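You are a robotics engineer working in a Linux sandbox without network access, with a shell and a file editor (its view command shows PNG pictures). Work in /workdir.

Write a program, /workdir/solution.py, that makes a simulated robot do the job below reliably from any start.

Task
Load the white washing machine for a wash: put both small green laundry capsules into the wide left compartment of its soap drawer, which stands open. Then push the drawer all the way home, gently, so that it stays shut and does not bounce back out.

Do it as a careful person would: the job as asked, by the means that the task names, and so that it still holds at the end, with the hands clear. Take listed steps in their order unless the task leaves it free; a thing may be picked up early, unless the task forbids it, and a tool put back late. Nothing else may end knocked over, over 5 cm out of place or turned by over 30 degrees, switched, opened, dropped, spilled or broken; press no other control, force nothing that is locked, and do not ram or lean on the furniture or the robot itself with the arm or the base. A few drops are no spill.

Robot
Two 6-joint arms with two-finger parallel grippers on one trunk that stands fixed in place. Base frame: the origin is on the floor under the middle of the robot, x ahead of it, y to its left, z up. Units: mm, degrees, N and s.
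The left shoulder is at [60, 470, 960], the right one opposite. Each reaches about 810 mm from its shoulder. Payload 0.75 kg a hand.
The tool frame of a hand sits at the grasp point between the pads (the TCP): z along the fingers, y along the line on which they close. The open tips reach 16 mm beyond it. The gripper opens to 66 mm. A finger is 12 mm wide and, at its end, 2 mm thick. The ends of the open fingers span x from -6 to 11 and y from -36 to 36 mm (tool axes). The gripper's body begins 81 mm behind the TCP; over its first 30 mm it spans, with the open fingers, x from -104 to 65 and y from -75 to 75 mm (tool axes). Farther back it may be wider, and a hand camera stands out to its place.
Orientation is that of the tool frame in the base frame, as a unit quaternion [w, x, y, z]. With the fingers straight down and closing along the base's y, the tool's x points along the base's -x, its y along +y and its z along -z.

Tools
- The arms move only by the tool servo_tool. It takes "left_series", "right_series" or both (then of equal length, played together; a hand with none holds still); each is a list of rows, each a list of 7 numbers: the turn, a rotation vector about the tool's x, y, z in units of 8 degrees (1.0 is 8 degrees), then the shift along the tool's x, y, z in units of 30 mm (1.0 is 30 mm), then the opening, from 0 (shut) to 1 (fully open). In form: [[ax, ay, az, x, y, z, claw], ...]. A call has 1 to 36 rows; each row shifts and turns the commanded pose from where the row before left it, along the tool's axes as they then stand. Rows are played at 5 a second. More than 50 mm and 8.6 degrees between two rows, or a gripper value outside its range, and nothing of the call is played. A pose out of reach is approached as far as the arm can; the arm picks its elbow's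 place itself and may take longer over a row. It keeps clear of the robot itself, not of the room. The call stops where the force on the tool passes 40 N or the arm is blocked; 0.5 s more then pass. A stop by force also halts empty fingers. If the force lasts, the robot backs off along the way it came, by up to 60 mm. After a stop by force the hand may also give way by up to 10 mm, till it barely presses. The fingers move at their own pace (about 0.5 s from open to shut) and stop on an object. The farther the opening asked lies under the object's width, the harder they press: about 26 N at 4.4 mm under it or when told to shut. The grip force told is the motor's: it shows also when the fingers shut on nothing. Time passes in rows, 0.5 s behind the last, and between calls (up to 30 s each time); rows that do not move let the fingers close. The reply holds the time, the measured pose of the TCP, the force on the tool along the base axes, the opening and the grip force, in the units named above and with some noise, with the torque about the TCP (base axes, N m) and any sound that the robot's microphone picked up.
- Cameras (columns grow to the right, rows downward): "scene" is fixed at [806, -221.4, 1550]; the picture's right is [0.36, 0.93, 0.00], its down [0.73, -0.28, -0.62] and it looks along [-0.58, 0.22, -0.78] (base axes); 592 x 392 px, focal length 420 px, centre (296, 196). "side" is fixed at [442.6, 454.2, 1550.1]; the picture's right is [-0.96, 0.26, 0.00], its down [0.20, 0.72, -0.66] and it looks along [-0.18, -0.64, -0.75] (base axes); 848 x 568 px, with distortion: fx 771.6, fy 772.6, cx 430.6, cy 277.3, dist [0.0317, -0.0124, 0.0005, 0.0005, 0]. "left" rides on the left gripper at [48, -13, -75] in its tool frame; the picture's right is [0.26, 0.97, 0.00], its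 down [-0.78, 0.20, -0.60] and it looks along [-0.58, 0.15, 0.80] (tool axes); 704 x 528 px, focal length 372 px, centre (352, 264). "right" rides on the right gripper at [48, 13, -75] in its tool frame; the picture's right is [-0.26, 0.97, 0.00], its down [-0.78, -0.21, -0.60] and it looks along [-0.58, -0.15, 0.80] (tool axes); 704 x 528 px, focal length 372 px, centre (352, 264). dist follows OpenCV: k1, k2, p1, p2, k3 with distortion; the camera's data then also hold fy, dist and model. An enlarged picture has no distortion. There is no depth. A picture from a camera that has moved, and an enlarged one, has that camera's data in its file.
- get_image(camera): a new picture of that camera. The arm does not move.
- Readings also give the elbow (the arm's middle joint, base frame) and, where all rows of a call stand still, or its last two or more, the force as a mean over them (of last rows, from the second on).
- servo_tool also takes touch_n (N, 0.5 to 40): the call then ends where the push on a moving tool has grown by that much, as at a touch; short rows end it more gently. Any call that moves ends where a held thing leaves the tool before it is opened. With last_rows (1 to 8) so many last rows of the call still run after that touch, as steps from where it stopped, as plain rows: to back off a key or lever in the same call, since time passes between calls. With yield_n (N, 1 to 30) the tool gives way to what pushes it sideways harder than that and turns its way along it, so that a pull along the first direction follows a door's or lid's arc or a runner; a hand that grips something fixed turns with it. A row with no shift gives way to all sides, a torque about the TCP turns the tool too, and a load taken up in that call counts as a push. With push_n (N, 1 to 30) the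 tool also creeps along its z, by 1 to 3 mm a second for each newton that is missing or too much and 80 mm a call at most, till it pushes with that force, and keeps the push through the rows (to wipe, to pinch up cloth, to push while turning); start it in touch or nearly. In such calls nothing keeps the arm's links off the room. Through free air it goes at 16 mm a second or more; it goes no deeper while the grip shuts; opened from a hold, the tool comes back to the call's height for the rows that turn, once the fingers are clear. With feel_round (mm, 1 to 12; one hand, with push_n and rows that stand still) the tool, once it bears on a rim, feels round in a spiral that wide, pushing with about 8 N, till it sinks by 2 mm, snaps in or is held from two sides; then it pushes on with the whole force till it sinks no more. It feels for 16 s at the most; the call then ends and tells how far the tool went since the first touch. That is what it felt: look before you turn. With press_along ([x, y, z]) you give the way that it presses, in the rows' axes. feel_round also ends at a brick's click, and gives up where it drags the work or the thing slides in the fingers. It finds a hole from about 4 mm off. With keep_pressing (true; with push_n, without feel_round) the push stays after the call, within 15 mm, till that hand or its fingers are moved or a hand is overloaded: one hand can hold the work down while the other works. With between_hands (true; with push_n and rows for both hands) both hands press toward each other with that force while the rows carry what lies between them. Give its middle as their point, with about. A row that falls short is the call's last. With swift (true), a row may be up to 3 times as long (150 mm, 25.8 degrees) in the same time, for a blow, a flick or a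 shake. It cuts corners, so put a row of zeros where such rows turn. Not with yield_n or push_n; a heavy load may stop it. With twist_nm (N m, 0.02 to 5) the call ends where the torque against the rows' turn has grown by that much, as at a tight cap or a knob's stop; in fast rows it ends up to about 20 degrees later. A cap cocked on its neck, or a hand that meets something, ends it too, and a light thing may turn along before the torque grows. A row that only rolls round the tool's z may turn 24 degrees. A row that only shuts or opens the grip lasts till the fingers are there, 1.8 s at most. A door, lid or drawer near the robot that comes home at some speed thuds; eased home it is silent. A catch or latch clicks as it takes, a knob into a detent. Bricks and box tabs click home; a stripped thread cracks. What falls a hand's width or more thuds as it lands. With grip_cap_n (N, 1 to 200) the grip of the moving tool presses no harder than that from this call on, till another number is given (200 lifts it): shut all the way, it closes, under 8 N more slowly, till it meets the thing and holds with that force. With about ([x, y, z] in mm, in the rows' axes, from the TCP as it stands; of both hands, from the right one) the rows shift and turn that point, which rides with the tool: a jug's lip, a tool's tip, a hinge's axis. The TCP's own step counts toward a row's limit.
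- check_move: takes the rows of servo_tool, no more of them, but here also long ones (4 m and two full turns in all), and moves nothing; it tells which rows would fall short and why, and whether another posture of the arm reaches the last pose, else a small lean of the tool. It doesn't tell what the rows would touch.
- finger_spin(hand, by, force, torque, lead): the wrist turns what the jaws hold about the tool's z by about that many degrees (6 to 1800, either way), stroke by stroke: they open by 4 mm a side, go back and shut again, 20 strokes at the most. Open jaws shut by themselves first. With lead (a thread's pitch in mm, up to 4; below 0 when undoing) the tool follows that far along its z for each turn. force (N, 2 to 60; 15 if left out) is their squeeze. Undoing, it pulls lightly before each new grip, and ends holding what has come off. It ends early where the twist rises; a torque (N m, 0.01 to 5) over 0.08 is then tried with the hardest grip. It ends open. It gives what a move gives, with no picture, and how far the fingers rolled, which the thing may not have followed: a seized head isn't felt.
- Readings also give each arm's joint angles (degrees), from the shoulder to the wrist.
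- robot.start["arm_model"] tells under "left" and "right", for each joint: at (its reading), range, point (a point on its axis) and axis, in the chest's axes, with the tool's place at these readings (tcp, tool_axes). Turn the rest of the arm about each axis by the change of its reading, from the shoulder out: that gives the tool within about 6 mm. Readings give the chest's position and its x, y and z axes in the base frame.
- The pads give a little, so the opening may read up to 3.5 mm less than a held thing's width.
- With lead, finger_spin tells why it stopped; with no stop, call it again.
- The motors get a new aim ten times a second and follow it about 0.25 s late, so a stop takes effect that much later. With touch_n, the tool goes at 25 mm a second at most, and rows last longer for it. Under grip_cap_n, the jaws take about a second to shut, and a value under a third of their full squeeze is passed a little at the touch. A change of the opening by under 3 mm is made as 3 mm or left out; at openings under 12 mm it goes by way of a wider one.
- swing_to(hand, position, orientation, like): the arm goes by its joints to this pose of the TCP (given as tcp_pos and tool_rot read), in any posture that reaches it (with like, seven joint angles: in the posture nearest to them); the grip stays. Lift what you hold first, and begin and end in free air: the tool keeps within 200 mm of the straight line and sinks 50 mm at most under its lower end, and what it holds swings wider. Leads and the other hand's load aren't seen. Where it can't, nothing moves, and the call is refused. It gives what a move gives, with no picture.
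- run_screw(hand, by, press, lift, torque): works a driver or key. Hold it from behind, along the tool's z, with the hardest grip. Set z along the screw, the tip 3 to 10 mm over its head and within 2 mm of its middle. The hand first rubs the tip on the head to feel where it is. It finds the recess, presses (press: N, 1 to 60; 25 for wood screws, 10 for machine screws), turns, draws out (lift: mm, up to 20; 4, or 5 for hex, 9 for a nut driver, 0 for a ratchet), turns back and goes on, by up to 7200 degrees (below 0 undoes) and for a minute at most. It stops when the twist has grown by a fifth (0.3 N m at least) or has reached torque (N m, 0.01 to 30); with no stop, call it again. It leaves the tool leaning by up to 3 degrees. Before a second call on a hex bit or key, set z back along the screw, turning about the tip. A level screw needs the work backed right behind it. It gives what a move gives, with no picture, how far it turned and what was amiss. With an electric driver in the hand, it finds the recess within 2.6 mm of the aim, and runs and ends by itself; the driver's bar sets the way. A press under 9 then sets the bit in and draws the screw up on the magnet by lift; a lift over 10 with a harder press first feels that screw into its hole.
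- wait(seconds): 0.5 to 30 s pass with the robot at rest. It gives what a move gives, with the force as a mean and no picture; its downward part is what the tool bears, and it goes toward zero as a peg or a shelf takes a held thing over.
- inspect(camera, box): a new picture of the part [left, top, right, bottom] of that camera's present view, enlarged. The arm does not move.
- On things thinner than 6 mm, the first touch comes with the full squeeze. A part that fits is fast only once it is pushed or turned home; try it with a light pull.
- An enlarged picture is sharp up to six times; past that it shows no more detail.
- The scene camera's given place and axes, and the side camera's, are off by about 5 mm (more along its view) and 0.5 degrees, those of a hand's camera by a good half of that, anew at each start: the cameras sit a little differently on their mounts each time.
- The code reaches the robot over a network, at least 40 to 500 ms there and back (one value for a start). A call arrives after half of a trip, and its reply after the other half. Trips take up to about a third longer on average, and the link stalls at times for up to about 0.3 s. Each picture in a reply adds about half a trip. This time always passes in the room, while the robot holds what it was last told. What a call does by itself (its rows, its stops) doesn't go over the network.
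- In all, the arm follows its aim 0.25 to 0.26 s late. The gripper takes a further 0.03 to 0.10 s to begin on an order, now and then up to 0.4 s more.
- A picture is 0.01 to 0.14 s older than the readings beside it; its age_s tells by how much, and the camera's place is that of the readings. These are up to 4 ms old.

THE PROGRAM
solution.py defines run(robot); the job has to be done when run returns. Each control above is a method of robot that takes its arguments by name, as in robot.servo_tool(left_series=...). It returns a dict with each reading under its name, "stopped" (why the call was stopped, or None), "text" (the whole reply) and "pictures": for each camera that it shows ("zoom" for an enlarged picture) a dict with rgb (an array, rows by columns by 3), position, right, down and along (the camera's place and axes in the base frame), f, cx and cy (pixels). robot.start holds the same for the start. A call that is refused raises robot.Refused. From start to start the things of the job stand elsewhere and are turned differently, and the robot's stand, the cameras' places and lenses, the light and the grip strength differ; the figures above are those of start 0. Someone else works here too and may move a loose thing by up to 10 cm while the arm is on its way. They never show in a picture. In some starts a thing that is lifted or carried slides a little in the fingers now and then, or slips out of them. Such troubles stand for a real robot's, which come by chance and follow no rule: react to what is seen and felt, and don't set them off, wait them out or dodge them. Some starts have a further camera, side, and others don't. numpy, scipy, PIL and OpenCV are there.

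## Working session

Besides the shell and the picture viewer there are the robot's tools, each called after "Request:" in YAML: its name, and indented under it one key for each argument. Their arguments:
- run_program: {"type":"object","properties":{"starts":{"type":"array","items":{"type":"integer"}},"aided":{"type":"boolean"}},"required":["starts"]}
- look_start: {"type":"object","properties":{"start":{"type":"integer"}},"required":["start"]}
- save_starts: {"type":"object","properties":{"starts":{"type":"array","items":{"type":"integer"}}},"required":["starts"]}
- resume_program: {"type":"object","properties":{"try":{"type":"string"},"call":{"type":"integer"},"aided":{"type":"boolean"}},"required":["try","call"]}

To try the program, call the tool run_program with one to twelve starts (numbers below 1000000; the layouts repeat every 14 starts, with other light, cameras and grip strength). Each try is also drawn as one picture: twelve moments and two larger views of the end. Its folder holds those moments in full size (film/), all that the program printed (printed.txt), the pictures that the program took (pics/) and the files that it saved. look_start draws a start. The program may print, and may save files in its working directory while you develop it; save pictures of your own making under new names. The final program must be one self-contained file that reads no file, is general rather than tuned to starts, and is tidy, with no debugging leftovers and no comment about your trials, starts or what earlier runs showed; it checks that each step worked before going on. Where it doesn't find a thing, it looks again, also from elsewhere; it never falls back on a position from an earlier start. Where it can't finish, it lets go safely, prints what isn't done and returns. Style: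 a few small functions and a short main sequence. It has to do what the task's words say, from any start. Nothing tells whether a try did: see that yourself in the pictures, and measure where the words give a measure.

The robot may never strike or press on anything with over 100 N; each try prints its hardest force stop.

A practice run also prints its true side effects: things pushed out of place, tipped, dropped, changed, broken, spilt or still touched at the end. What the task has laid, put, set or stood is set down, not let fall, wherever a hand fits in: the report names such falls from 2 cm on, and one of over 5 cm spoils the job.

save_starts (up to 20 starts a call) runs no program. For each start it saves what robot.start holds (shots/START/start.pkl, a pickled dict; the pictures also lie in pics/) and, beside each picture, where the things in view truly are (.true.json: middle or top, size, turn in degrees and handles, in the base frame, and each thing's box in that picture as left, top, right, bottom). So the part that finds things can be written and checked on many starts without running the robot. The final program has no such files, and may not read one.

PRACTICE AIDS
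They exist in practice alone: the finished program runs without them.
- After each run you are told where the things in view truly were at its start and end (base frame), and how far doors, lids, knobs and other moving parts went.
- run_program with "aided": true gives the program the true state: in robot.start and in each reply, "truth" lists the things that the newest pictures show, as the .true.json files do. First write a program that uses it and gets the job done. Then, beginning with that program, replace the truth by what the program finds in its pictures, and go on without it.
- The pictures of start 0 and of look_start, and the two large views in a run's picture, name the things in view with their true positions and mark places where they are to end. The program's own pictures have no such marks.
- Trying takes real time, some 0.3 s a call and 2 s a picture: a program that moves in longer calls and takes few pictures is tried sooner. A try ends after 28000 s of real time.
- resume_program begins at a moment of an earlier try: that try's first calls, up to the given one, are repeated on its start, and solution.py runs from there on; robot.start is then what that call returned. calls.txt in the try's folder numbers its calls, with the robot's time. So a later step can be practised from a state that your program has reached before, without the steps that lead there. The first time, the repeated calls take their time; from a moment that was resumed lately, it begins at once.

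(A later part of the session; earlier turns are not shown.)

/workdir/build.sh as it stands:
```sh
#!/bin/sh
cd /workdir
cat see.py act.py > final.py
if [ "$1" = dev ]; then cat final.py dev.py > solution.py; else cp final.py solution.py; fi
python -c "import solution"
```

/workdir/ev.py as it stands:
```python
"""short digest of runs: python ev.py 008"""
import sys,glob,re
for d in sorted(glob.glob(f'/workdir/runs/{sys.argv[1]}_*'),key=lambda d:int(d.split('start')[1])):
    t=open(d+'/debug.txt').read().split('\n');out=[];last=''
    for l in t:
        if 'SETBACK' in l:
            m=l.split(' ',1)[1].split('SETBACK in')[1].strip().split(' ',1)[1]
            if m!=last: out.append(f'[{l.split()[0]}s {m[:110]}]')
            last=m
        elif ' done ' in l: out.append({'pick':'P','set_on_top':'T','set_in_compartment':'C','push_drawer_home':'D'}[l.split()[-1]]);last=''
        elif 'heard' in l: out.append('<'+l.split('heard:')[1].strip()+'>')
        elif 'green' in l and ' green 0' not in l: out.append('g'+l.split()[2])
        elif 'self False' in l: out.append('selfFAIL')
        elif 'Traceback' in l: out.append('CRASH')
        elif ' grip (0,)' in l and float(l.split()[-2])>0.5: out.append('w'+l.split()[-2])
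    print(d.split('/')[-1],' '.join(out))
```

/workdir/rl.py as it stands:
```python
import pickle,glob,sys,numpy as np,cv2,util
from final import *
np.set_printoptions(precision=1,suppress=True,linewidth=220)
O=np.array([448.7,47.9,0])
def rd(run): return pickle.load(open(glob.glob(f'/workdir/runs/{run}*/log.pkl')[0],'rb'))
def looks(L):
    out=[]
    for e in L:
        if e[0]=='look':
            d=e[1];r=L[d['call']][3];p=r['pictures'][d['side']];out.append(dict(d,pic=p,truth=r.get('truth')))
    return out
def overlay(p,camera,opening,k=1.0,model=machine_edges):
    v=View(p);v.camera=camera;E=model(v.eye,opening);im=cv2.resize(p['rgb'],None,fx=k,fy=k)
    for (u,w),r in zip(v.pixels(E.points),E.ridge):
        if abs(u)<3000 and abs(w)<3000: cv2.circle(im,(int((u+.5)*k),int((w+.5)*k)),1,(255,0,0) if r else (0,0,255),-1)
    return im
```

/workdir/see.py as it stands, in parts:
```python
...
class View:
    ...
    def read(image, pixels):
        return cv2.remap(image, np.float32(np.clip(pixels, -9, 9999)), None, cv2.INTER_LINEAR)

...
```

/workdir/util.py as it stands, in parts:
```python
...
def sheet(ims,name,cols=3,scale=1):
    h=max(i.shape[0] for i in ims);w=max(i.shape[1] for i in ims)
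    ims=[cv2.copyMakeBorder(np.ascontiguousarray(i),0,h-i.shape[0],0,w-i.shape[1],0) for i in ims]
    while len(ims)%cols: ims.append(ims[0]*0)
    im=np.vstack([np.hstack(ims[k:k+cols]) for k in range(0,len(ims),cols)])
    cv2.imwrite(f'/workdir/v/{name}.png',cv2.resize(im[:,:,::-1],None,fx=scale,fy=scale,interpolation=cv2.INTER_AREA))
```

```bash
cd /workdir; python ev.py 017; for s in 74 79; do grep -B9 -m1 "done set_in_compartment" runs/017_start$s/debug.txt | cut -c1-170; grep -A3 -m1 "done set_in_compartment" runs/017_start$s/debug.txt | cut -c1-170|tail -1; done; python - <<'E'
from rl import *
for run in('017_start74','017_start79','016_start75','016_start74'):
    S,L=rd(run);out=[];last=None
    for e in L:
        if e[0]=='call':
            for t in e[3].get('truth',[]) or []:
                if t['name']=='washing machine soap drawer':
                    v=[t[k] for k in t if 'slid' in k or 'value' in k or k=='at']
                    if v!=last: out.append((e[3].get('time_s'),v))
                    last=v
    print(run,out[:6])
print(t)
E
```

```text
017_start74 [28.4s move [-67.5   5.8   0. ]] [32.6s a capsule was no longer where it had been seen] w34.0 P [75.5s slip at [487.7, 104.3, 909.3]] [75.5s the left arm was stopped (injected slip)] w34.0 P C g1248 selfFAIL w31.3 P T g1272 w34.0 P C g2544 <click> D
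017_start79 [29.0s move [-32.  -21.1   0. ]] w30.4 P [55.8s slip at [486.1, 254.8, 909.2]] [55.8s the left arm was stopped (injected slip)] w35.2 P C g1268 w34.2 P C g2588 <click> D
017_start86 selfFAIL [31.7s move [-43.1 -27.1   0. ]] w32.9 P [55.4s slip at [511.6, -96.6, 911.5]] [55.4s the right arm was stopped (injected slip)] selfFAIL w35.3 P C g1112 selfFAIL w33.8 P C g2196 <click> D
 103.2 #54 grip (0,) 34.0 8.6
 103.2 done pick
 105.2 #55 l to [ 30.  31. 905.] err [-0.1 -0.  -1.7] [-0.2 -0.1 -0.2] F [ -1.   1. -10.] w 33.7 q [39. 25. 89. -1. 42.  5.]
 109.7 #56 l to [-105.   -8.  902.] err [-1.5  1.5 -0.3] [ 0.2 -0.  -0.4] F [ 6. -6. -3.] w 33.7 q [ 46.  30.  79.  18.  78. -50.]
 109.7   self True [  0.6  -0.4   1.   -2.   -2.4   1.7  -3.5  -5.6 180.4] shift [ 0.7  0.7 -1.1] support 98
 112.7 #58 l to [-105.   -8.  839.] err [0.7 0.2 0.2] [-0.  -0.4 -0.2] F [ 4. -2.  5.] w 33.7 q [ 46.  35.  83.  19.  69. -52.]
 115.5 #59 l to [-105.   -8.  770.] err [ 0.5 -0.2 -0.4] [-0.3 -0.2 -0.2] F [ 1. -1.  7.] w 33.7 q [ 45.  42.  84.  21.  60. -55.]
 116.5 #60 grip (47.7,) 47.6 0.0
 120.3 #61 l to [-105.   -8.  902.] err [ 0.1 -0.   0.7] [-0.2 -0.1  0.1] F [-2.  2. -9.] w 47.6 q [ 45.  30.  78.  18.  78. -49.]
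 120.3 done set_in_compartment
 125.0 #64 l to [ -95.   28. 1005.] err [-0.9  0.6  0.1] [-0.4  0.1 -0.1] F [ -1.   2. -10.] w 65.6 q [ 48.  19.  75.   2.  88. -43.]
  82.7 #43 grip (0,) 35.2 6.5
  82.7 done pick
  84.7 #44 l to [ 36.  10. 906.] err [ 0.3 -1.8  1.2] [-0.  -0.  -0.3] F [  2.  -2. -10.] w 32.8 q [ 31.  14. 106. -19.  38.  51.]
  91.0 #45 l to [-106.   -8.  902.] err [-0.1  1.   1.7] [0.  0.3 0. ] F [11. -6. -5.] w 32.8 q [ 30.  11. 108.  18.  67. -61.]
  91.0   self True [  0.8   0.8  -1.1  -2.8   2.5  -2.5   1.1   8.3 180.8] shift [ 0.5  1.  -1. ] support 87
  94.1 #47 l to [-106.   -8.  839.] err [-2.6 -0.8 -0.5] [-0.2  0.2 -0.2] F [-0.  1.  5.] w 32.8 q [ 31.  18. 113.  20.  56. -65.]
  97.0 #48 l to [-106.   -8.  770.] err [-1.9  0.2 -0.1] [ 0.4  0.2 -0.3] F [-3.  4.  9.] w 32.8 q [ 31.  27. 114.  21.  46. -69.]
  98.3 #49 grip (46.8,) 46.8 0.0
 102.1 #50 l to [-106.   -8.  902.] err [ 0.1 -0.6  3.2] [-0.   0.  -0.1] F [-0. -1. -9.] w 46.8 q [ 30.  11. 108.  18.  67. -61.]
 102.1 done set_in_compartment
 106.9 #53 l to [ -95.   28. 1005.] err [-1.4  0.9  3.5] [-0.1 -0.   0.3] F [ 2.  0. -8.] w 65.8 q [ 32.  -3. 103.   3.  77. -54.]
017_start74 [(3.6, [])]
017_start79 [(2.2, [])]
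016_start75 [(3.1, [])]
016_start74 [(3.6, [])]
{'name': 'vitamin tablet', 'centre': [494.0, -570.0, 842.0], 'size': [16.0, 16.0, 6.0], 'yaw': -90.0, 'tilt': 0, 'foot_top_z': [839.0, 845.0]}
```

```bash
cd /workdir && ./build.sh && cmp final.py solution.py && md5sum solution.py && grep -n -i -E "debug|truth|pickle|open\(|say\(|trial|start [0-9]" solution.py; awk 'length>118' solution.py; python - <<'E'
import random
random.seed();s=[random.randrange(100,71000)*14+k for k in range(14)];random.shuffle(s);print(s)
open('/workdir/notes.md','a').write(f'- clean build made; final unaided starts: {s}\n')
E
```

```text
3ccbf18f2f10b2a06115b71a8ca12133  solution.py
238:        def misfit(trial):
239:            points = edges.points - np.outer(edges.sliding, X) * (trial[-1] - opening)
240:            return ((view.pixels(points, camera_for(trial)) - found) * across).sum(1)
[487086, 42557, 704216, 623855, 147173, 477865, 489593, 885061, 612770, 25026, 699223, 137220, 148806, 712946]
```

```bash
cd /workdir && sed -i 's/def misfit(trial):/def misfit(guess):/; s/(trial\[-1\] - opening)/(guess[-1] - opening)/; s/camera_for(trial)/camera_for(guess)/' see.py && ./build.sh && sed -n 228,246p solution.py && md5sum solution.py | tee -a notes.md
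```

```text
    """Fits values that place the camera, the last of them the drawer's opening, to a model's edges.

    Returns the new belief and how many edge samples agree with it.
    """
    values = prior.values if start is None else start
    for reach in reaches:
        opening, camera = values[-1], camera_for(values)
        edges = model(camera[:3, 3], opening)
        found, across, weight = match_edges(view, edges, camera, reach)

        def misfit(guess):
            points = edges.points - np.outer(edges.sliding, X) * (guess[-1] - opening)
            return ((view.pixels(points, camera_for(guess)) - found) * across).sum(1)

        for _ in range(2):
            values, doubt = refine(misfit, values, prior, max(reach / 5, 0.8), 0.15 * weight)
    return Belief(values, doubt), weight[abs(misfit(values)) < 1.2].sum()


7bbb5c0fe99816cc376a7c201e49324b  solution.py
```

Request:
run_program:
  starts: [487086,42557,704216,623855,147173,477865,489593]

```text
start 487086: the program ran to its end; ended at 184 s after 86 calls; force stops 0; side effects: none; picture: runs/018_start487086/film.png
truly, at the start (base frame, mm): laundry capsule middle [552.0, 115.0, 859.0], turned 143.0 degrees; washing machine soap drawer inside top [370.0, 99.0, 741.0], turned -90.0 degrees; laundry capsule middle [501.0, -68.0, 859.0], turned 142.0 degrees; washing machine soap drawer middle [347.0, 56.0, 770.0], slid to 180.0 (shut 0.0, open 200.0); tumble dryer start button middle [424.0, 245.0, 760.0], slid to -0.0 (shut 0.0, open 2.0); powder scale tare button middle [524.0, 325.0, 869.0], slid to -0.0 (shut 0.0, open 2.0); washing machine program dial middle [436.0, -125.0, 776.0], turned to 0.0 degrees (shut 0.0, open 315.0); powder scale middle [610.0,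 380.0, 859.0], turned -90.0 degrees; measuring jug middle [662.0, -60.0, 922.0], turned -90.0 degrees; washing machine power button middle [444.0, -280.0, 760.0], slid to -0.0 (shut 0.0, open 2.0); tumble dryer program dial middle [416.0, 505.0, 776.0], turned to 0.0 degrees (shut 0.0, open 315.0)
truly, at the end (base frame, mm): laundry capsule middle [518.0, 100.0, 750.0], turned 87.0 degrees; laundry capsule middle [571.0, 102.0, 750.0], turned 91.0 degrees; washing machine soap drawer middle [527.0, 56.0, 770.0], slid to -0.0 (shut 0.0, open 200.0); monday lid middle [371.0, -479.0, 857.0], turned to -0.0 degrees (shut 0.0, open 100.0); tuesday lid middle [371.0, -510.0, 857.0], turned to -0.0 degrees (shut 0.0, open 100.0); wednesday lid middle [371.0, -541.0, 857.0], turned to -0.0 degrees (shut 0.0, open 100.0); thursday lid middle [371.0, -572.0, 857.0], turned to -0.0 degrees (shut 0.0, open 100.0); powder scale tare button middle [524.0, 325.0, 869.0], slid to -0.0 (shut 0.0, open 2.0); pill organiser middle [375.0, -572.0, 845.0], turned -90.0 degrees; friday lid middle [371.0, -603.0, 857.0], turned to -0.0 degrees (shut 0.0, open 100.0); calcium tablet middle [476.0, -530.0, 842.0], turned -90.0 degrees; tumble dryer program dial middle [416.0, 505.0, 776.0], turned to 0.0 degrees (shut 0.0, open 315.0); calcium tablet middle [465.0, -559.0, 842.0], turned -90.0 degrees; washing machine start button middle [444.0, -385.0, 760.0], slid to -0.0 (shut 0.0, open 2.0); saturday lid middle [371.0, -634.0, 857.0], turned to -0.0 degrees (shut 0.0, open 100.0); pill dish middle [485.0, -550.0, 842.0], turned -90.0 degrees
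truly, parts that move: washing machine soap drawer slides from 0 (shut) to 200 (open) mm: 180 at the start, -0 to 180 on the way, -0 at the end; tumble dryer start button slides from 0 (shut) to 2 (open) mm: -0 at the start, -0 to -0 on the way, -0 at the end; powder scale tare button slides from 0 (shut) to 2 (open) mm: -0 at the start, -0 to -0 on the way, -0 at the end; washing machine program dial turns from 0 (shut) to 315 (open) degrees: 0 at the start, 0 to 0 on the way, 0 at the end; washing machine power button slides from 0 (shut) to 2 (open) mm: -0 at the start, -0 to -0 on the way, -0 at the end; tumble dryer program dial turns from 0 (shut) to 315 (open) degrees: 0 at the start, 0 to 0 on the way, 0 at the end; monday lid turns from 0 (shut) to 100 (open) degrees: -0 at the start, -0 to -0 on the way, -0 at the end; tuesday lid turns from 0 (shut) to 100 (open) degrees: -0 at the start, -0 to -0 on the way, -0 at the end
Done: both capsules are in the wide compartment and the drawer is shut.

start 42557: the program ran to its end; ended at 165 s after 80 calls; force stops 0; side effects: none; picture: runs/018_start42557/film.png
truly, at the start (base frame, mm): laundry capsule middle [647.0, 165.0, 859.0], turned -100.0 degrees; washing machine soap drawer inside top [370.0, 149.0, 741.0], turned -90.0 degrees; laundry capsule middle [544.0, -46.0, 859.0], turned 1.0 degrees; washing machine soap drawer middle [347.0, 105.0, 770.0], slid to 180.0 (shut 0.0, open 200.0); powder scale tare button middle [524.0, 375.0, 869.0], slid to -0.0 (shut 0.0, open 2.0); tumble dryer start button middle [424.0, 295.0, 760.0], slid to -0.0 (shut 0.0, open 2.0); washing machine program dial middle [436.0, -75.0, 776.0], turned to 0.0 degrees (shut 0.0, open 315.0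); tumble dryer power button middle [424.0, 400.0, 760.0], slid to -0.0 (shut 0.0, open 2.0); powder scale middle [610.0, 430.0, 859.0], turned -90.0 degrees; washing machine power button middle [444.0, -230.0, 760.0], slid to -0.0 (shut 0.0, open 2.0); tumble dryer program dial middle [416.0, 555.0, 776.0], turned to 0.0 degrees (shut 0.0, open 315.0); open detergent bottle middle [670.0, -200.0, 935.0], turned -90.0 degrees; monday lid middle [371.0, -429.0, 857.0], turned to -0.0 degrees (shut 0.0, open 100.0)
truly, at the end (base frame, mm): laundry capsule middle [516.0, 151.0, 750.0], turned 179.0 degrees; laundry capsule middle [571.0, 158.0, 750.0], turned 0.0 degrees; washing machine soap drawer middle [527.0, 105.0, 770.0], slid to 0.0 (shut 0.0, open 200.0); monday lid middle [371.0, -429.0, 857.0], turned to -0.0 degrees (shut 0.0, open 100.0); tuesday lid middle [371.0, -460.0, 857.0], turned to -0.0 degrees (shut 0.0, open 100.0); wednesday lid middle [371.0, -491.0, 857.0], turned to -0.0 degrees (shut 0.0, open 100.0); thursday lid middle [371.0, -522.0, 857.0], turned to -0.0 degrees (shut 0.0, open 100.0); pill organiser middle [375.0, -522.0, 845.0], turned -90.0 degrees; friday lid middle [371.0, -553.0, 857.0], turned to -0.0 degrees (shut 0.0, open 100.0); saturday lid middle [371.0, -584.0, 857.0], turned to -0.0 degrees (shut 0.0, open 100.0); calcium tablet middle [476.0, -480.0, 842.0], turned -90.0 degrees; powder scale tare button middle [524.0, 375.0, 869.0], slid to -0.0 (shut 0.0, open 2.0); calcium tablet middle [465.0, -509.0, 842.0], turned -90.0 degrees; pill dish middle [485.0, -500.0, 842.0], turned -90.0 degrees; sunday lid middle [371.0, -615.0, 857.0], turned to -0.0 degrees (shut 0.0, open 100.0); vitamin tablet middle [505.0,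 -492.0, 842.0], turned -90.0 degrees
truly, parts that move: washing machine soap drawer slides from 0 (shut) to 200 (open) mm: 180 at the start, 0 to 180 on the way, 0 at the end; powder scale tare button slides from 0 (shut) to 2 (open) mm: -0 at the start, -0 to -0 on the way, -0 at the end; tumble dryer start button slides from 0 (shut) to 2 (open) mm: -0 at the start, -0 to -0 on the way, -0 at the end; washing machine program dial turns from 0 (shut) to 315 (open) degrees: 0 at the start, 0 to 0 on the way, 0 at the end; tumble dryer power button slides from 0 (shut) to 2 (open) mm: -0 at the start, -0 to -0 on the way, -0 at the end; washing machine power button slides from 0 (shut) to 2 (open) mm: -0 at the start, -0 to -0 on the way, -0 at the end; tumble dryer program dial turns from 0 (shut) to 315 (open) degrees: 0 at the start, 0 to 0 on the way, 0 at the end; monday lid turns from 0 (shut) to 100 (open) degrees: -0 at the start, -0 to -0 on the way, -0 at the end
Done: both capsules are in the wide compartment and the drawer is shut.

start 704216: the program ran to its end; ended at 174 s after 83 calls; force stops 0; side effects: none; picture: runs/018_start704216/film.png
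truly, at the start (base frame, mm): laundry capsule middle [675.0, -134.0, 859.0], turned -11.0 degrees; washing machine soap drawer inside top [370.0, -51.0, 741.0], turned -90.0 degrees; laundry capsule middle [546.0, -303.0, 859.0], turned -86.0 degrees; washing machine soap drawer middle [347.0, -94.0, 770.0], slid to 180.0 (shut 0.0, open 200.0); powder scale tare button middle [524.0, 175.0, 869.0], slid to -0.0 (shut 0.0, open 2.0); tumble dryer start button middle [424.0, 95.0, 760.0], slid to -0.0 (shut 0.0, open 2.0); tumble dryer power button middle [424.0, 200.0, 760.0], slid to -0.0 (shut 0.0, open 2.0); powder scale middle [610.0, 230.0, 859.0], turned -90.0 degrees; washing machine program dial middle [436.0, -275.0, 776.0], turned to 0.0 degrees (shut 0.0, open 315.0); tumble dryer program dial middle [416.0, 355.0, 776.0], turned to 0.0 degrees (shut 0.0, open 315.0); washing machine power button middle [444.0, -430.0, 760.0], slid to -0.0 (shut 0.0, open 2.0)
truly, at the end (base frame, mm): laundry capsule middle [571.0, -55.0, 750.0], turned 78.0 degrees; laundry capsule middle [518.0, -49.0, 750.0], turned 1.0 degrees; washing machine soap drawer middle [527.0, -94.0, 770.0], slid to -0.0 (shut 0.0, open 200.0); tumble dryer program dial middle [416.0, 355.0, 776.0], turned to 0.0 degrees (shut 0.0, open 315.0); washing machine program dial middle [436.0, -275.0, 776.0], turned to 0.0 degrees (shut 0.0, open 315.0); monday lid middle [371.0, -629.0, 857.0], turned to -0.0 degrees (shut 0.0, open 100.0); washing machine power button middle [444.0, -430.0, 760.0], slid to -0.0 (shut 0.0, open 2.0); tuesday lid middle [371.0, -660.0, 857.0], turned to -0.0 degrees (shut 0.0, open 100.0); washing machine start button middle [444.0, -535.0, 760.0], slid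 to -0.0 (shut 0.0, open 2.0); powder scale tare button middle [524.0, 175.0, 869.0], slid to -0.0 (shut 0.0, open 2.0); tumble dryer power button middle [424.0, 200.0, 760.0], slid to -0.0 (shut 0.0, open 2.0); wednesday lid middle [371.0, -691.0, 857.0], turned to -0.0 degrees (shut 0.0, open 100.0); washing powder tub middle [610.0, 510.0, 905.0], turned -90.0 degrees; tumble dryer water tank middle [498.0, 538.0, 768.0], slid to 0.0 (shut 0.0, open 200.0); open detergent bottle middle [670.0, -400.0, 935.0], turned -90.0 degrees; powder scale middle [610.0, 230.0, 859.0], turned -90.0 degrees
truly, parts that move: washing machine soap drawer slides from 0 (shut) to 200 (open) mm: 180 at the start, -0 to 180 on the way, -0 at the end; powder scale tare button slides from 0 (shut) to 2 (open) mm: -0 at the start, -0 to -0 on the way, -0 at the end; tumble dryer start button slides from 0 (shut) to 2 (open) mm: -0 at the start, -0 to -0 on the way, -0 at the end; tumble dryer power button slides from 0 (shut) to 2 (open) mm: -0 at the start, -0 to -0 on the way, -0 at the end; washing machine program dial turns from 0 (shut) to 315 (open) degrees: 0 at the start, 0 to 0 on the way, 0 at the end; tumble dryer program dial turns from 0 (shut) to 315 (open) degrees: 0 at the start, 0 to 0 on the way, 0 at the end; washing machine power button slides from 0 (shut) to 2 (open) mm: -0 at the start, -0 to -0 on the way, -0 at the end; tumble dryer water tank slides from 0 (shut) to 200 (open) mm: 0 at the start, 0 to 0 on the way, 0 at the end
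Done: both capsules are in the wide compartment and the drawer is shut.

start 623855: the program ran to its end; ended at 358 s after 156 calls; force stops 0; side effects: none; picture: runs/018_start623855/film.png
truly, at the start (base frame, mm): laundry capsule middle [618.0, -63.0, 859.0], turned -18.0 degrees; washing machine soap drawer inside top [420.0, 99.0, 741.0], turned -90.0 degrees; laundry capsule middle [570.0, -185.0, 859.0], turned 60.0 degrees; washing machine soap drawer middle [397.0, 56.0, 770.0], slid to 180.0 (shut 0.0, open 200.0); sunday lid middle [421.0, -665.0, 857.0], turned to -0.0 degrees (shut 0.0, open 100.0); saturday lid middle [421.0, -634.0, 857.0], turned to -0.0 degrees (shut 0.0, open 100.0); friday lid middle [421.0, -603.0, 857.0], turned to -0.0 degrees (shut 0.0, open 100.0); thursday lid middle [421.0, -572.0, 857.0], turned to -0.0 degrees (shut 0.0, open 100.0); pill organiser middle [425.0, -572.0, 845.0], turned -90.0 degrees; wednesday lid middle [421.0, -541.0, 857.0], turned to -0.0 degrees (shut 0.0, open 100.0); tuesday lid middle [421.0, -510.0, 857.0], turned to -0.0 degrees (shut 0.0, open 100.0); monday lid middle [421.0, -479.0, 857.0], turned to -0.0 degrees (shut 0.0, open 100.0); tumble dryer start button middle [474.0, 245.0, 760.0], slid to -0.0 (shut 0.0, open 2.0); pill dish middle [535.0, -550.0, 842.0], turned -90.0 degrees; calcium tablet middle [526.0, -530.0, 842.0], turned -90.0 degrees; powder scale tare button middle [574.0, 325.0, 869.0], slid to -0.0 (shut 0.0, open 2.0)
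truly, at the end (base frame, mm): laundry capsule middle [620.0, 103.0, 750.0], turned -92.0 degrees; washing machine soap drawer middle [577.0, 56.0, 770.0], slid to 0.0 (shut 0.0, open 200.0); monday lid middle [421.0, -479.0, 857.0], turned to -0.0 degrees (shut 0.0, open 100.0); tuesday lid middle [421.0, -510.0, 857.0], turned to -0.0 degrees (shut 0.0, open 100.0); wednesday lid middle [421.0, -541.0, 857.0], turned to -0.0 degrees (shut 0.0, open 100.0); thursday lid middle [421.0, -572.0, 857.0], turned to -0.0 degrees (shut 0.0, open 100.0); pill organiser middle [425.0, -572.0, 845.0], turned -90.0 degrees; friday lid middle [421.0, -603.0, 857.0], turned to -0.0 degrees (shut 0.0, open 100.0); powder scale tare button middle [574.0, 325.0, 869.0], slid to -0.0 (shut 0.0, open 2.0); tumble dryer program dial middle [466.0, 505.0, 776.0], turned to 0.0 degrees (shut 0.0, open 315.0); saturday lid middle [421.0, -634.0, 857.0], turned to -0.0 degrees (shut 0.0, open 100.0); washing machine start button middle [494.0, -385.0, 760.0], slid to -0.0 (shut 0.0, open 2.0); pill dish middle [535.0, -550.0, 842.0], turned -90.0 degrees; sunday lid middle [421.0, -665.0, 857.0], turned to -0.0 degrees (shut 0.0, open 100.0); washing machine power button middle [494.0, -280.0, 760.0], slid to -0.0 (shut 0.0, open 2.0); vitamin tablet middle [544.0, -570.0, 842.0], turned -90.0 degrees
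truly, parts that move: washing machine soap drawer slides from 0 (shut) to 200 (open) mm: 180 at the start, -0 to 180 on the way, 0 at the end; sunday lid turns from 0 (shut) to 100 (open) degrees: -0 at the start, -0 to -0 on the way, -0 at the end; saturday lid turns from 0 (shut) to 100 (open) degrees: -0 at the start, -0 to -0 on the way, -0 at the end; friday lid turns from 0 (shut) to 100 (open) degrees: -0 at the start, -0 to -0 on the way, -0 at the end; thursday lid turns from 0 (shut) to 100 (open) degrees: -0 at the start, -0 to -0 on the way, -0 at the end; wednesday lid turns from 0 (shut) to 100 (open) degrees: -0 at the start, -0 to -0 on the way, -0 at the end; tuesday lid turns from 0 (shut) to 100 (open) degrees: -0 at the start, -0 to -0 on the way, -0 at the end; monday lid turns from 0 (shut) to 100 (open) degrees: -0 at the start, -0 to -0 on the way, -0 at the end
Done: both capsules are in the wide compartment and the drawer is shut.

start 147173: the program ran to its end; ended at 237 s after 123 calls; force stops 0; side effects: none; picture: runs/018_start147173/film.png
truly, at the start (base frame, mm): laundry capsule middle [603.0, 121.0, 859.0], turned -175.0 degrees; washing machine soap drawer inside top [370.0, 149.0, 741.0], turned -90.0 degrees; laundry capsule middle [555.0, -99.0, 859.0], turned 17.0 degrees; washing machine soap drawer middle [347.0, 106.0, 770.0], slid to 180.0 (shut 0.0, open 200.0); washing machine program dial middle [436.0, -75.0, 776.0], turned to 0.0 degrees (shut 0.0, open 315.0); washing machine power button middle [444.0, -230.0, 760.0], slid to -0.0 (shut 0.0, open 2.0); powder scale tare button middle [524.0, 375.0, 869.0], slid to -0.0 (shut 0.0, open 2.0); tumble dryer start button middle [424.0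, 295.0, 760.0], slid to -0.0 (shut 0.0, open 2.0); monday lid middle [371.0, -429.0, 857.0], turned to -0.0 degrees (shut 0.0, open 100.0); tuesday lid middle [371.0, -460.0, 857.0], turned to -0.0 degrees (shut 0.0, open 100.0); tumble dryer power button middle [424.0, 400.0, 760.0], slid to -0.0 (shut 0.0, open 2.0); open detergent bottle middle [670.0, -200.0, 935.0], turned -90.0 degrees; measuring jug middle [672.0, -10.0, 922.0], turned -90.0 degrees
truly, at the end (base frame, mm): laundry capsule middle [517.0, 154.0, 750.0], turned 82.0 degrees; laundry capsule middle [571.0, 154.0, 750.0], turned 3.0 degrees; washing machine soap drawer middle [527.0, 106.0, 770.0], slid to 0.0 (shut 0.0, open 200.0); monday lid middle [371.0, -429.0, 857.0], turned to -0.0 degrees (shut 0.0, open 100.0); tuesday lid middle [371.0, -460.0, 857.0], turned to -0.0 degrees (shut 0.0, open 100.0); wednesday lid middle [371.0, -491.0, 857.0], turned to -0.0 degrees (shut 0.0, open 100.0); thursday lid middle [371.0, -522.0, 857.0], turned to -0.0 degrees (shut 0.0, open 100.0); pill organiser middle [375.0, -522.0, 845.0], turned -90.0 degrees; friday lid middle [371.0, -553.0, 857.0], turned to -0.0 degrees (shut 0.0, open 100.0); powder scale tare button middle [524.0, 375.0, 869.0], slid to -0.0 (shut 0.0, open 2.0); saturday lid middle [371.0, -584.0, 857.0], turned to -0.0 degrees (shut 0.0, open 100.0); pill dish middle [485.0, -500.0, 842.0], turned -90.0 degrees; sunday lid middle [371.0, -615.0, 857.0], turned to -0.0 degrees (shut 0.0, open 100.0); washing machine start button middle [444.0, -335.0, 760.0], slid to -0.0 (shut 0.0, open 2.0); tumble dryer program dial middle [416.0, 555.0, 776.0], turned to 0.0 degrees (shut 0.0, open 315.0); washing machine power button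 middle [444.0, -230.0, 760.0], slid to -0.0 (shut 0.0, open 2.0)
truly, parts that move: washing machine soap drawer slides from 0 (shut) to 200 (open) mm: 180 at the start, -0 to 180 on the way, 0 at the end; washing machine program dial turns from 0 (shut) to 315 (open) degrees: 0 at the start, 0 to 0 on the way, 0 at the end; washing machine power button slides from 0 (shut) to 2 (open) mm: -0 at the start, -0 to -0 on the way, -0 at the end; powder scale tare button slides from 0 (shut) to 2 (open) mm: -0 at the start, -0 to -0 on the way, -0 at the end; tumble dryer start button slides from 0 (shut) to 2 (open) mm: -0 at the start, -0 to -0 on the way, -0 at the end; monday lid turns from 0 (shut) to 100 (open) degrees: -0 at the start, -0 to -0 on the way, -0 at the end; tuesday lid turns from 0 (shut) to 100 (open) degrees: -0 at the start, -0 to -0 on the way, -0 at the end; tumble dryer power button slides from 0 (shut) to 2 (open) mm: -0 at the start, -0 to -0 on the way, -0 at the end
Done: both capsules are in the wide compartment and the drawer is shut.

start 477865: the program ran to its end; ended at 164 s after 87 calls; force stops 0; side effects: none; picture: runs/018_start477865/film.png
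truly, at the start (base frame, mm): laundry capsule middle [625.0, 59.0, 859.0], turned 147.0 degrees; washing machine soap drawer inside top [420.0, 99.0, 741.0], turned -90.0 degrees; laundry capsule middle [569.0, -68.0, 859.0], turned -55.0 degrees; washing machine soap drawer middle [397.0, 56.0, 770.0], slid to 180.0 (shut 0.0, open 200.0); washing machine program dial middle [486.0, -125.0, 776.0], turned to 0.0 degrees (shut 0.0, open 315.0); washing machine power button middle [494.0, -280.0, 760.0], slid to -0.0 (shut 0.0, open 2.0); tumble dryer start button middle [474.0, 245.0, 760.0], slid to -0.0 (shut 0.0, open 2.0); powder scale tare button middle [574.0, 325.0, 869.0], slid to -0.0 (shut 0.0, open 2.0); tumble dryer power button middle [474.0, 350.0, 760.0], slid to -0.0 (shut 0.0, open 2.0); monday lid middle [421.0, -479.0, 857.0], turned to -0.0 degrees (shut 0.0, open 100.0); open detergent bottle middle [720.0, -250.0, 935.0], turned -90.0 degrees; tuesday lid middle [421.0, -510.0, 857.0], turned to -0.0 degrees (shut 0.0, open 100.0); wednesday lid middle [421.0, -541.0, 857.0], turned to -0.0 degrees (shut 0.0, open 100.0)
truly, at the end (base frame, mm): laundry capsule middle [569.0, 98.0, 750.0], turned 88.0 degrees; laundry capsule middle [620.0, 108.0, 750.0], turned -95.0 degrees; washing machine soap drawer middle [577.0, 56.0, 770.0], slid to 0.0 (shut 0.0, open 200.0); monday lid middle [421.0, -479.0, 857.0], turned to -0.0 degrees (shut 0.0, open 100.0); tuesday lid middle [421.0, -510.0, 857.0], turned to -0.0 degrees (shut 0.0, open 100.0); wednesday lid middle [421.0, -541.0, 857.0], turned to -0.0 degrees (shut 0.0, open 100.0); thursday lid middle [421.0, -572.0, 857.0], turned to -0.0 degrees (shut 0.0, open 100.0); pill organiser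 middle [425.0, -572.0, 845.0], turned -90.0 degrees; friday lid middle [421.0, -603.0, 857.0], turned to -0.0 degrees (shut 0.0, open 100.0); powder scale tare button middle [574.0, 325.0, 869.0], slid to -0.0 (shut 0.0, open 2.0); tumble dryer program dial middle [466.0, 505.0, 776.0], turned to 0.0 degrees (shut 0.0, open 315.0); saturday lid middle [421.0, -634.0, 857.0], turned to -0.0 degrees (shut 0.0, open 100.0); calcium tablet middle [526.0, -530.0, 842.0], turned -90.0 degrees; calcium tablet middle [515.0, -559.0, 842.0], turned -90.0 degrees; washing machine start button middle [494.0, -385.0, 760.0], slid to -0.0 (shut 0.0, open 2.0); pill dish middle [535.0, -550.0, 842.0], turned -90.0 degrees
truly, parts that move: washing machine soap drawer slides from 0 (shut) to 200 (open) mm: 180 at the start, -0 to 180 on the way, 0 at the end; washing machine program dial turns from 0 (shut) to 315 (open) degrees: 0 at the start, 0 to 0 on the way, 0 at the end; washing machine power button slides from 0 (shut) to 2 (open) mm: -0 at the start, -0 to -0 on the way, -0 at the end; tumble dryer start button slides from 0 (shut) to 2 (open) mm: -0 at the start, -0 to -0 on the way, -0 at the end; powder scale tare button slides from 0 (shut) to 2 (open) mm: -0 at the start, -0 to -0 on the way, -0 at the end; tumble dryer power button slides from 0 (shut) to 2 (open) mm: -0 at the start, -0 to -0 on the way, -0 at the end; monday lid turns from 0 (shut) to 100 (open) degrees: -0 at the start, -0 to -0 on the way, -0 at the end; tuesday lid turns from 0 (shut) to 100 (open) degrees: -0 at the start, -0 to -0 on the way, -0 at the end
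Done: both capsules are in the wide compartment and the drawer is shut.

start 489593: the program ran to its end; ended at 232 s after 120 calls; force stops 0; side effects: none; picture: runs/018_start489593/film.png
truly, at the start (base frame, mm): laundry capsule middle [624.0, 109.0, 859.0], turned -135.0 degrees; washing machine soap drawer inside top [370.0, 99.0, 741.0], turned -90.0 degrees; laundry capsule middle [577.0, -70.0, 859.0], turned -100.0 degrees; washing machine soap drawer middle [347.0, 56.0, 770.0], slid to 180.0 (shut 0.0, open 200.0); washing machine program dial middle [436.0, -125.0, 776.0], turned to 0.0 degrees (shut 0.0, open 315.0); powder scale tare button middle [524.0, 325.0, 869.0], slid to -0.0 (shut 0.0, open 2.0); tumble dryer start button middle [424.0, 245.0, 760.0], slid to -0.0 (shut 0.0, open 2.0); open detergent bottle middle [670.0, -250.0, 935.0], turned -90.0 degrees; tumble dryer power button middle [424.0, 350.0, 760.0], slid to -0.0 (shut 0.0, open 2.0); washing machine start button middle [444.0, -385.0, 760.0], slid to -0.0 (shut 0.0, open 2.0); measuring jug middle [712.0, -60.0, 922.0], turned -90.0 degrees; monday lid middle [371.0, -479.0, 857.0], turned to -0.0 degrees (shut 0.0, open 100.0); powder scale middle [610.0, 380.0, 859.0], turned -90.0 degrees; tuesday lid middle [371.0, -510.0, 857.0], turned to -0.0 degrees (shut 0.0, open 100.0)
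truly, at the end (base frame, mm): laundry capsule middle [517.0, 98.0, 750.0], turned -178.0 degrees; laundry capsule middle [572.0, 94.0, 750.0], turned -89.0 degrees; washing machine soap drawer middle [527.0, 56.0, 770.0], slid to -0.0 (shut 0.0, open 200.0); monday lid middle [371.0, -479.0, 857.0], turned to -0.0 degrees (shut 0.0, open 100.0); tuesday lid middle [371.0, -510.0, 857.0], turned to -0.0 degrees (shut 0.0, open 100.0); wednesday lid middle [371.0, -541.0, 857.0], turned to -0.0 degrees (shut 0.0, open 100.0); thursday lid middle [371.0, -572.0, 857.0], turned to -0.0 degrees (shut 0.0, open 100.0); pill organiser middle [375.0, -572.0, 845.0], turned -90.0 degrees; powder scale tare button middle [524.0, 325.0, 869.0], slid to -0.0 (shut 0.0, open 2.0); friday lid middle [371.0, -603.0, 857.0], turned to -0.0 degrees (shut 0.0, open 100.0); calcium tablet middle [476.0, -530.0, 842.0], turned -90.0 degrees; calcium tablet middle [465.0, -559.0, 842.0], turned -90.0 degrees; tumble dryer program dial middle [416.0, 505.0, 776.0], turned to 0.0 degrees (shut 0.0, open 315.0); saturday lid middle [371.0, -634.0, 857.0], turned to -0.0 degrees (shut 0.0, open 100.0); pill dish middle [485.0, -550.0, 842.0], turned -90.0 degrees; washing machine start button middle [444.0, -385.0, 760.0], slid to -0.0 (shut 0.0, open 2.0)
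truly, parts that move: washing machine soap drawer slides from 0 (shut) to 200 (open) mm: 180 at the start, -0 to 180 on the way, -0 at the end; washing machine program dial turns from 0 (shut) to 315 (open) degrees: 0 at the start, 0 to 0 on the way, 0 at the end; powder scale tare button slides from 0 (shut) to 2 (open) mm: -0 at the start, -0 to -0 on the way, -0 at the end; tumble dryer start button slides from 0 (shut) to 2 (open) mm: -0 at the start, -0 to -0 on the way, -0 at the end; tumble dryer power button slides from 0 (shut) to 2 (open) mm: -0 at the start, -0 to -0 on the way, -0 at the end; washing machine start button slides from 0 (shut) to 2 (open) mm: -0 at the start, -0 to -0 on the way, -0 at the end; monday lid turns from 0 (shut) to 100 (open) degrees: -0 at the start, -0 to -0 on the way, -0 at the end; tuesday lid turns from 0 (shut) to 100 (open) degrees: -0 at the start, -0 to -0 on the way, -0 at the end
Done: both capsules are in the wide compartment and the drawer is shut.
```

```bash
cd /workdir; cat > fin.py <<'E'
"""last compartment view and shut-check view of clean runs: python fin.py 018"""
import sys,glob,cv2,util,numpy as np
ims=[]
for d in sorted(glob.glob(f'/workdir/runs/{sys.argv[1]}_*')):
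    P=sorted(glob.glob(d+'/pics/*_left.png')+glob.glob(d+'/pics/*_right.png'))[-2:]
    a=np.vstack([cv2.resize(cv2.imread(p)[:,:,::-1],None,fx=.38,fy=.38,interpolation=cv2.INTER_AREA) for p in P])
    cv2.putText(a,d.split('start')[1],(5,18),0,.6,(255,0,0),2);ims.append(a)
    t=open(d+'/calls.txt').read();print(d.split('/')[-1],'click',t.count('click'),'thud',t.count('thud'))
util.sheet(ims,'a',7)
E
python fin.py 018; tail -4 runs/018_start623855/calls.txt | cut -c1-200
```

```text
018_start147173 click 0 thud 0
018_start42557 click 0 thud 0
018_start477865 click 0 thud 0
018_start487086 click 0 thud 0
018_start489593 click 0 thud 0
018_start623855 click 0 thud 0
018_start704216 click 0 thud 0
153 349.5 s get_image
154 351.6 s servo_tool
155 352.9 s servo_tool
156 357.7 s servo_tool
```

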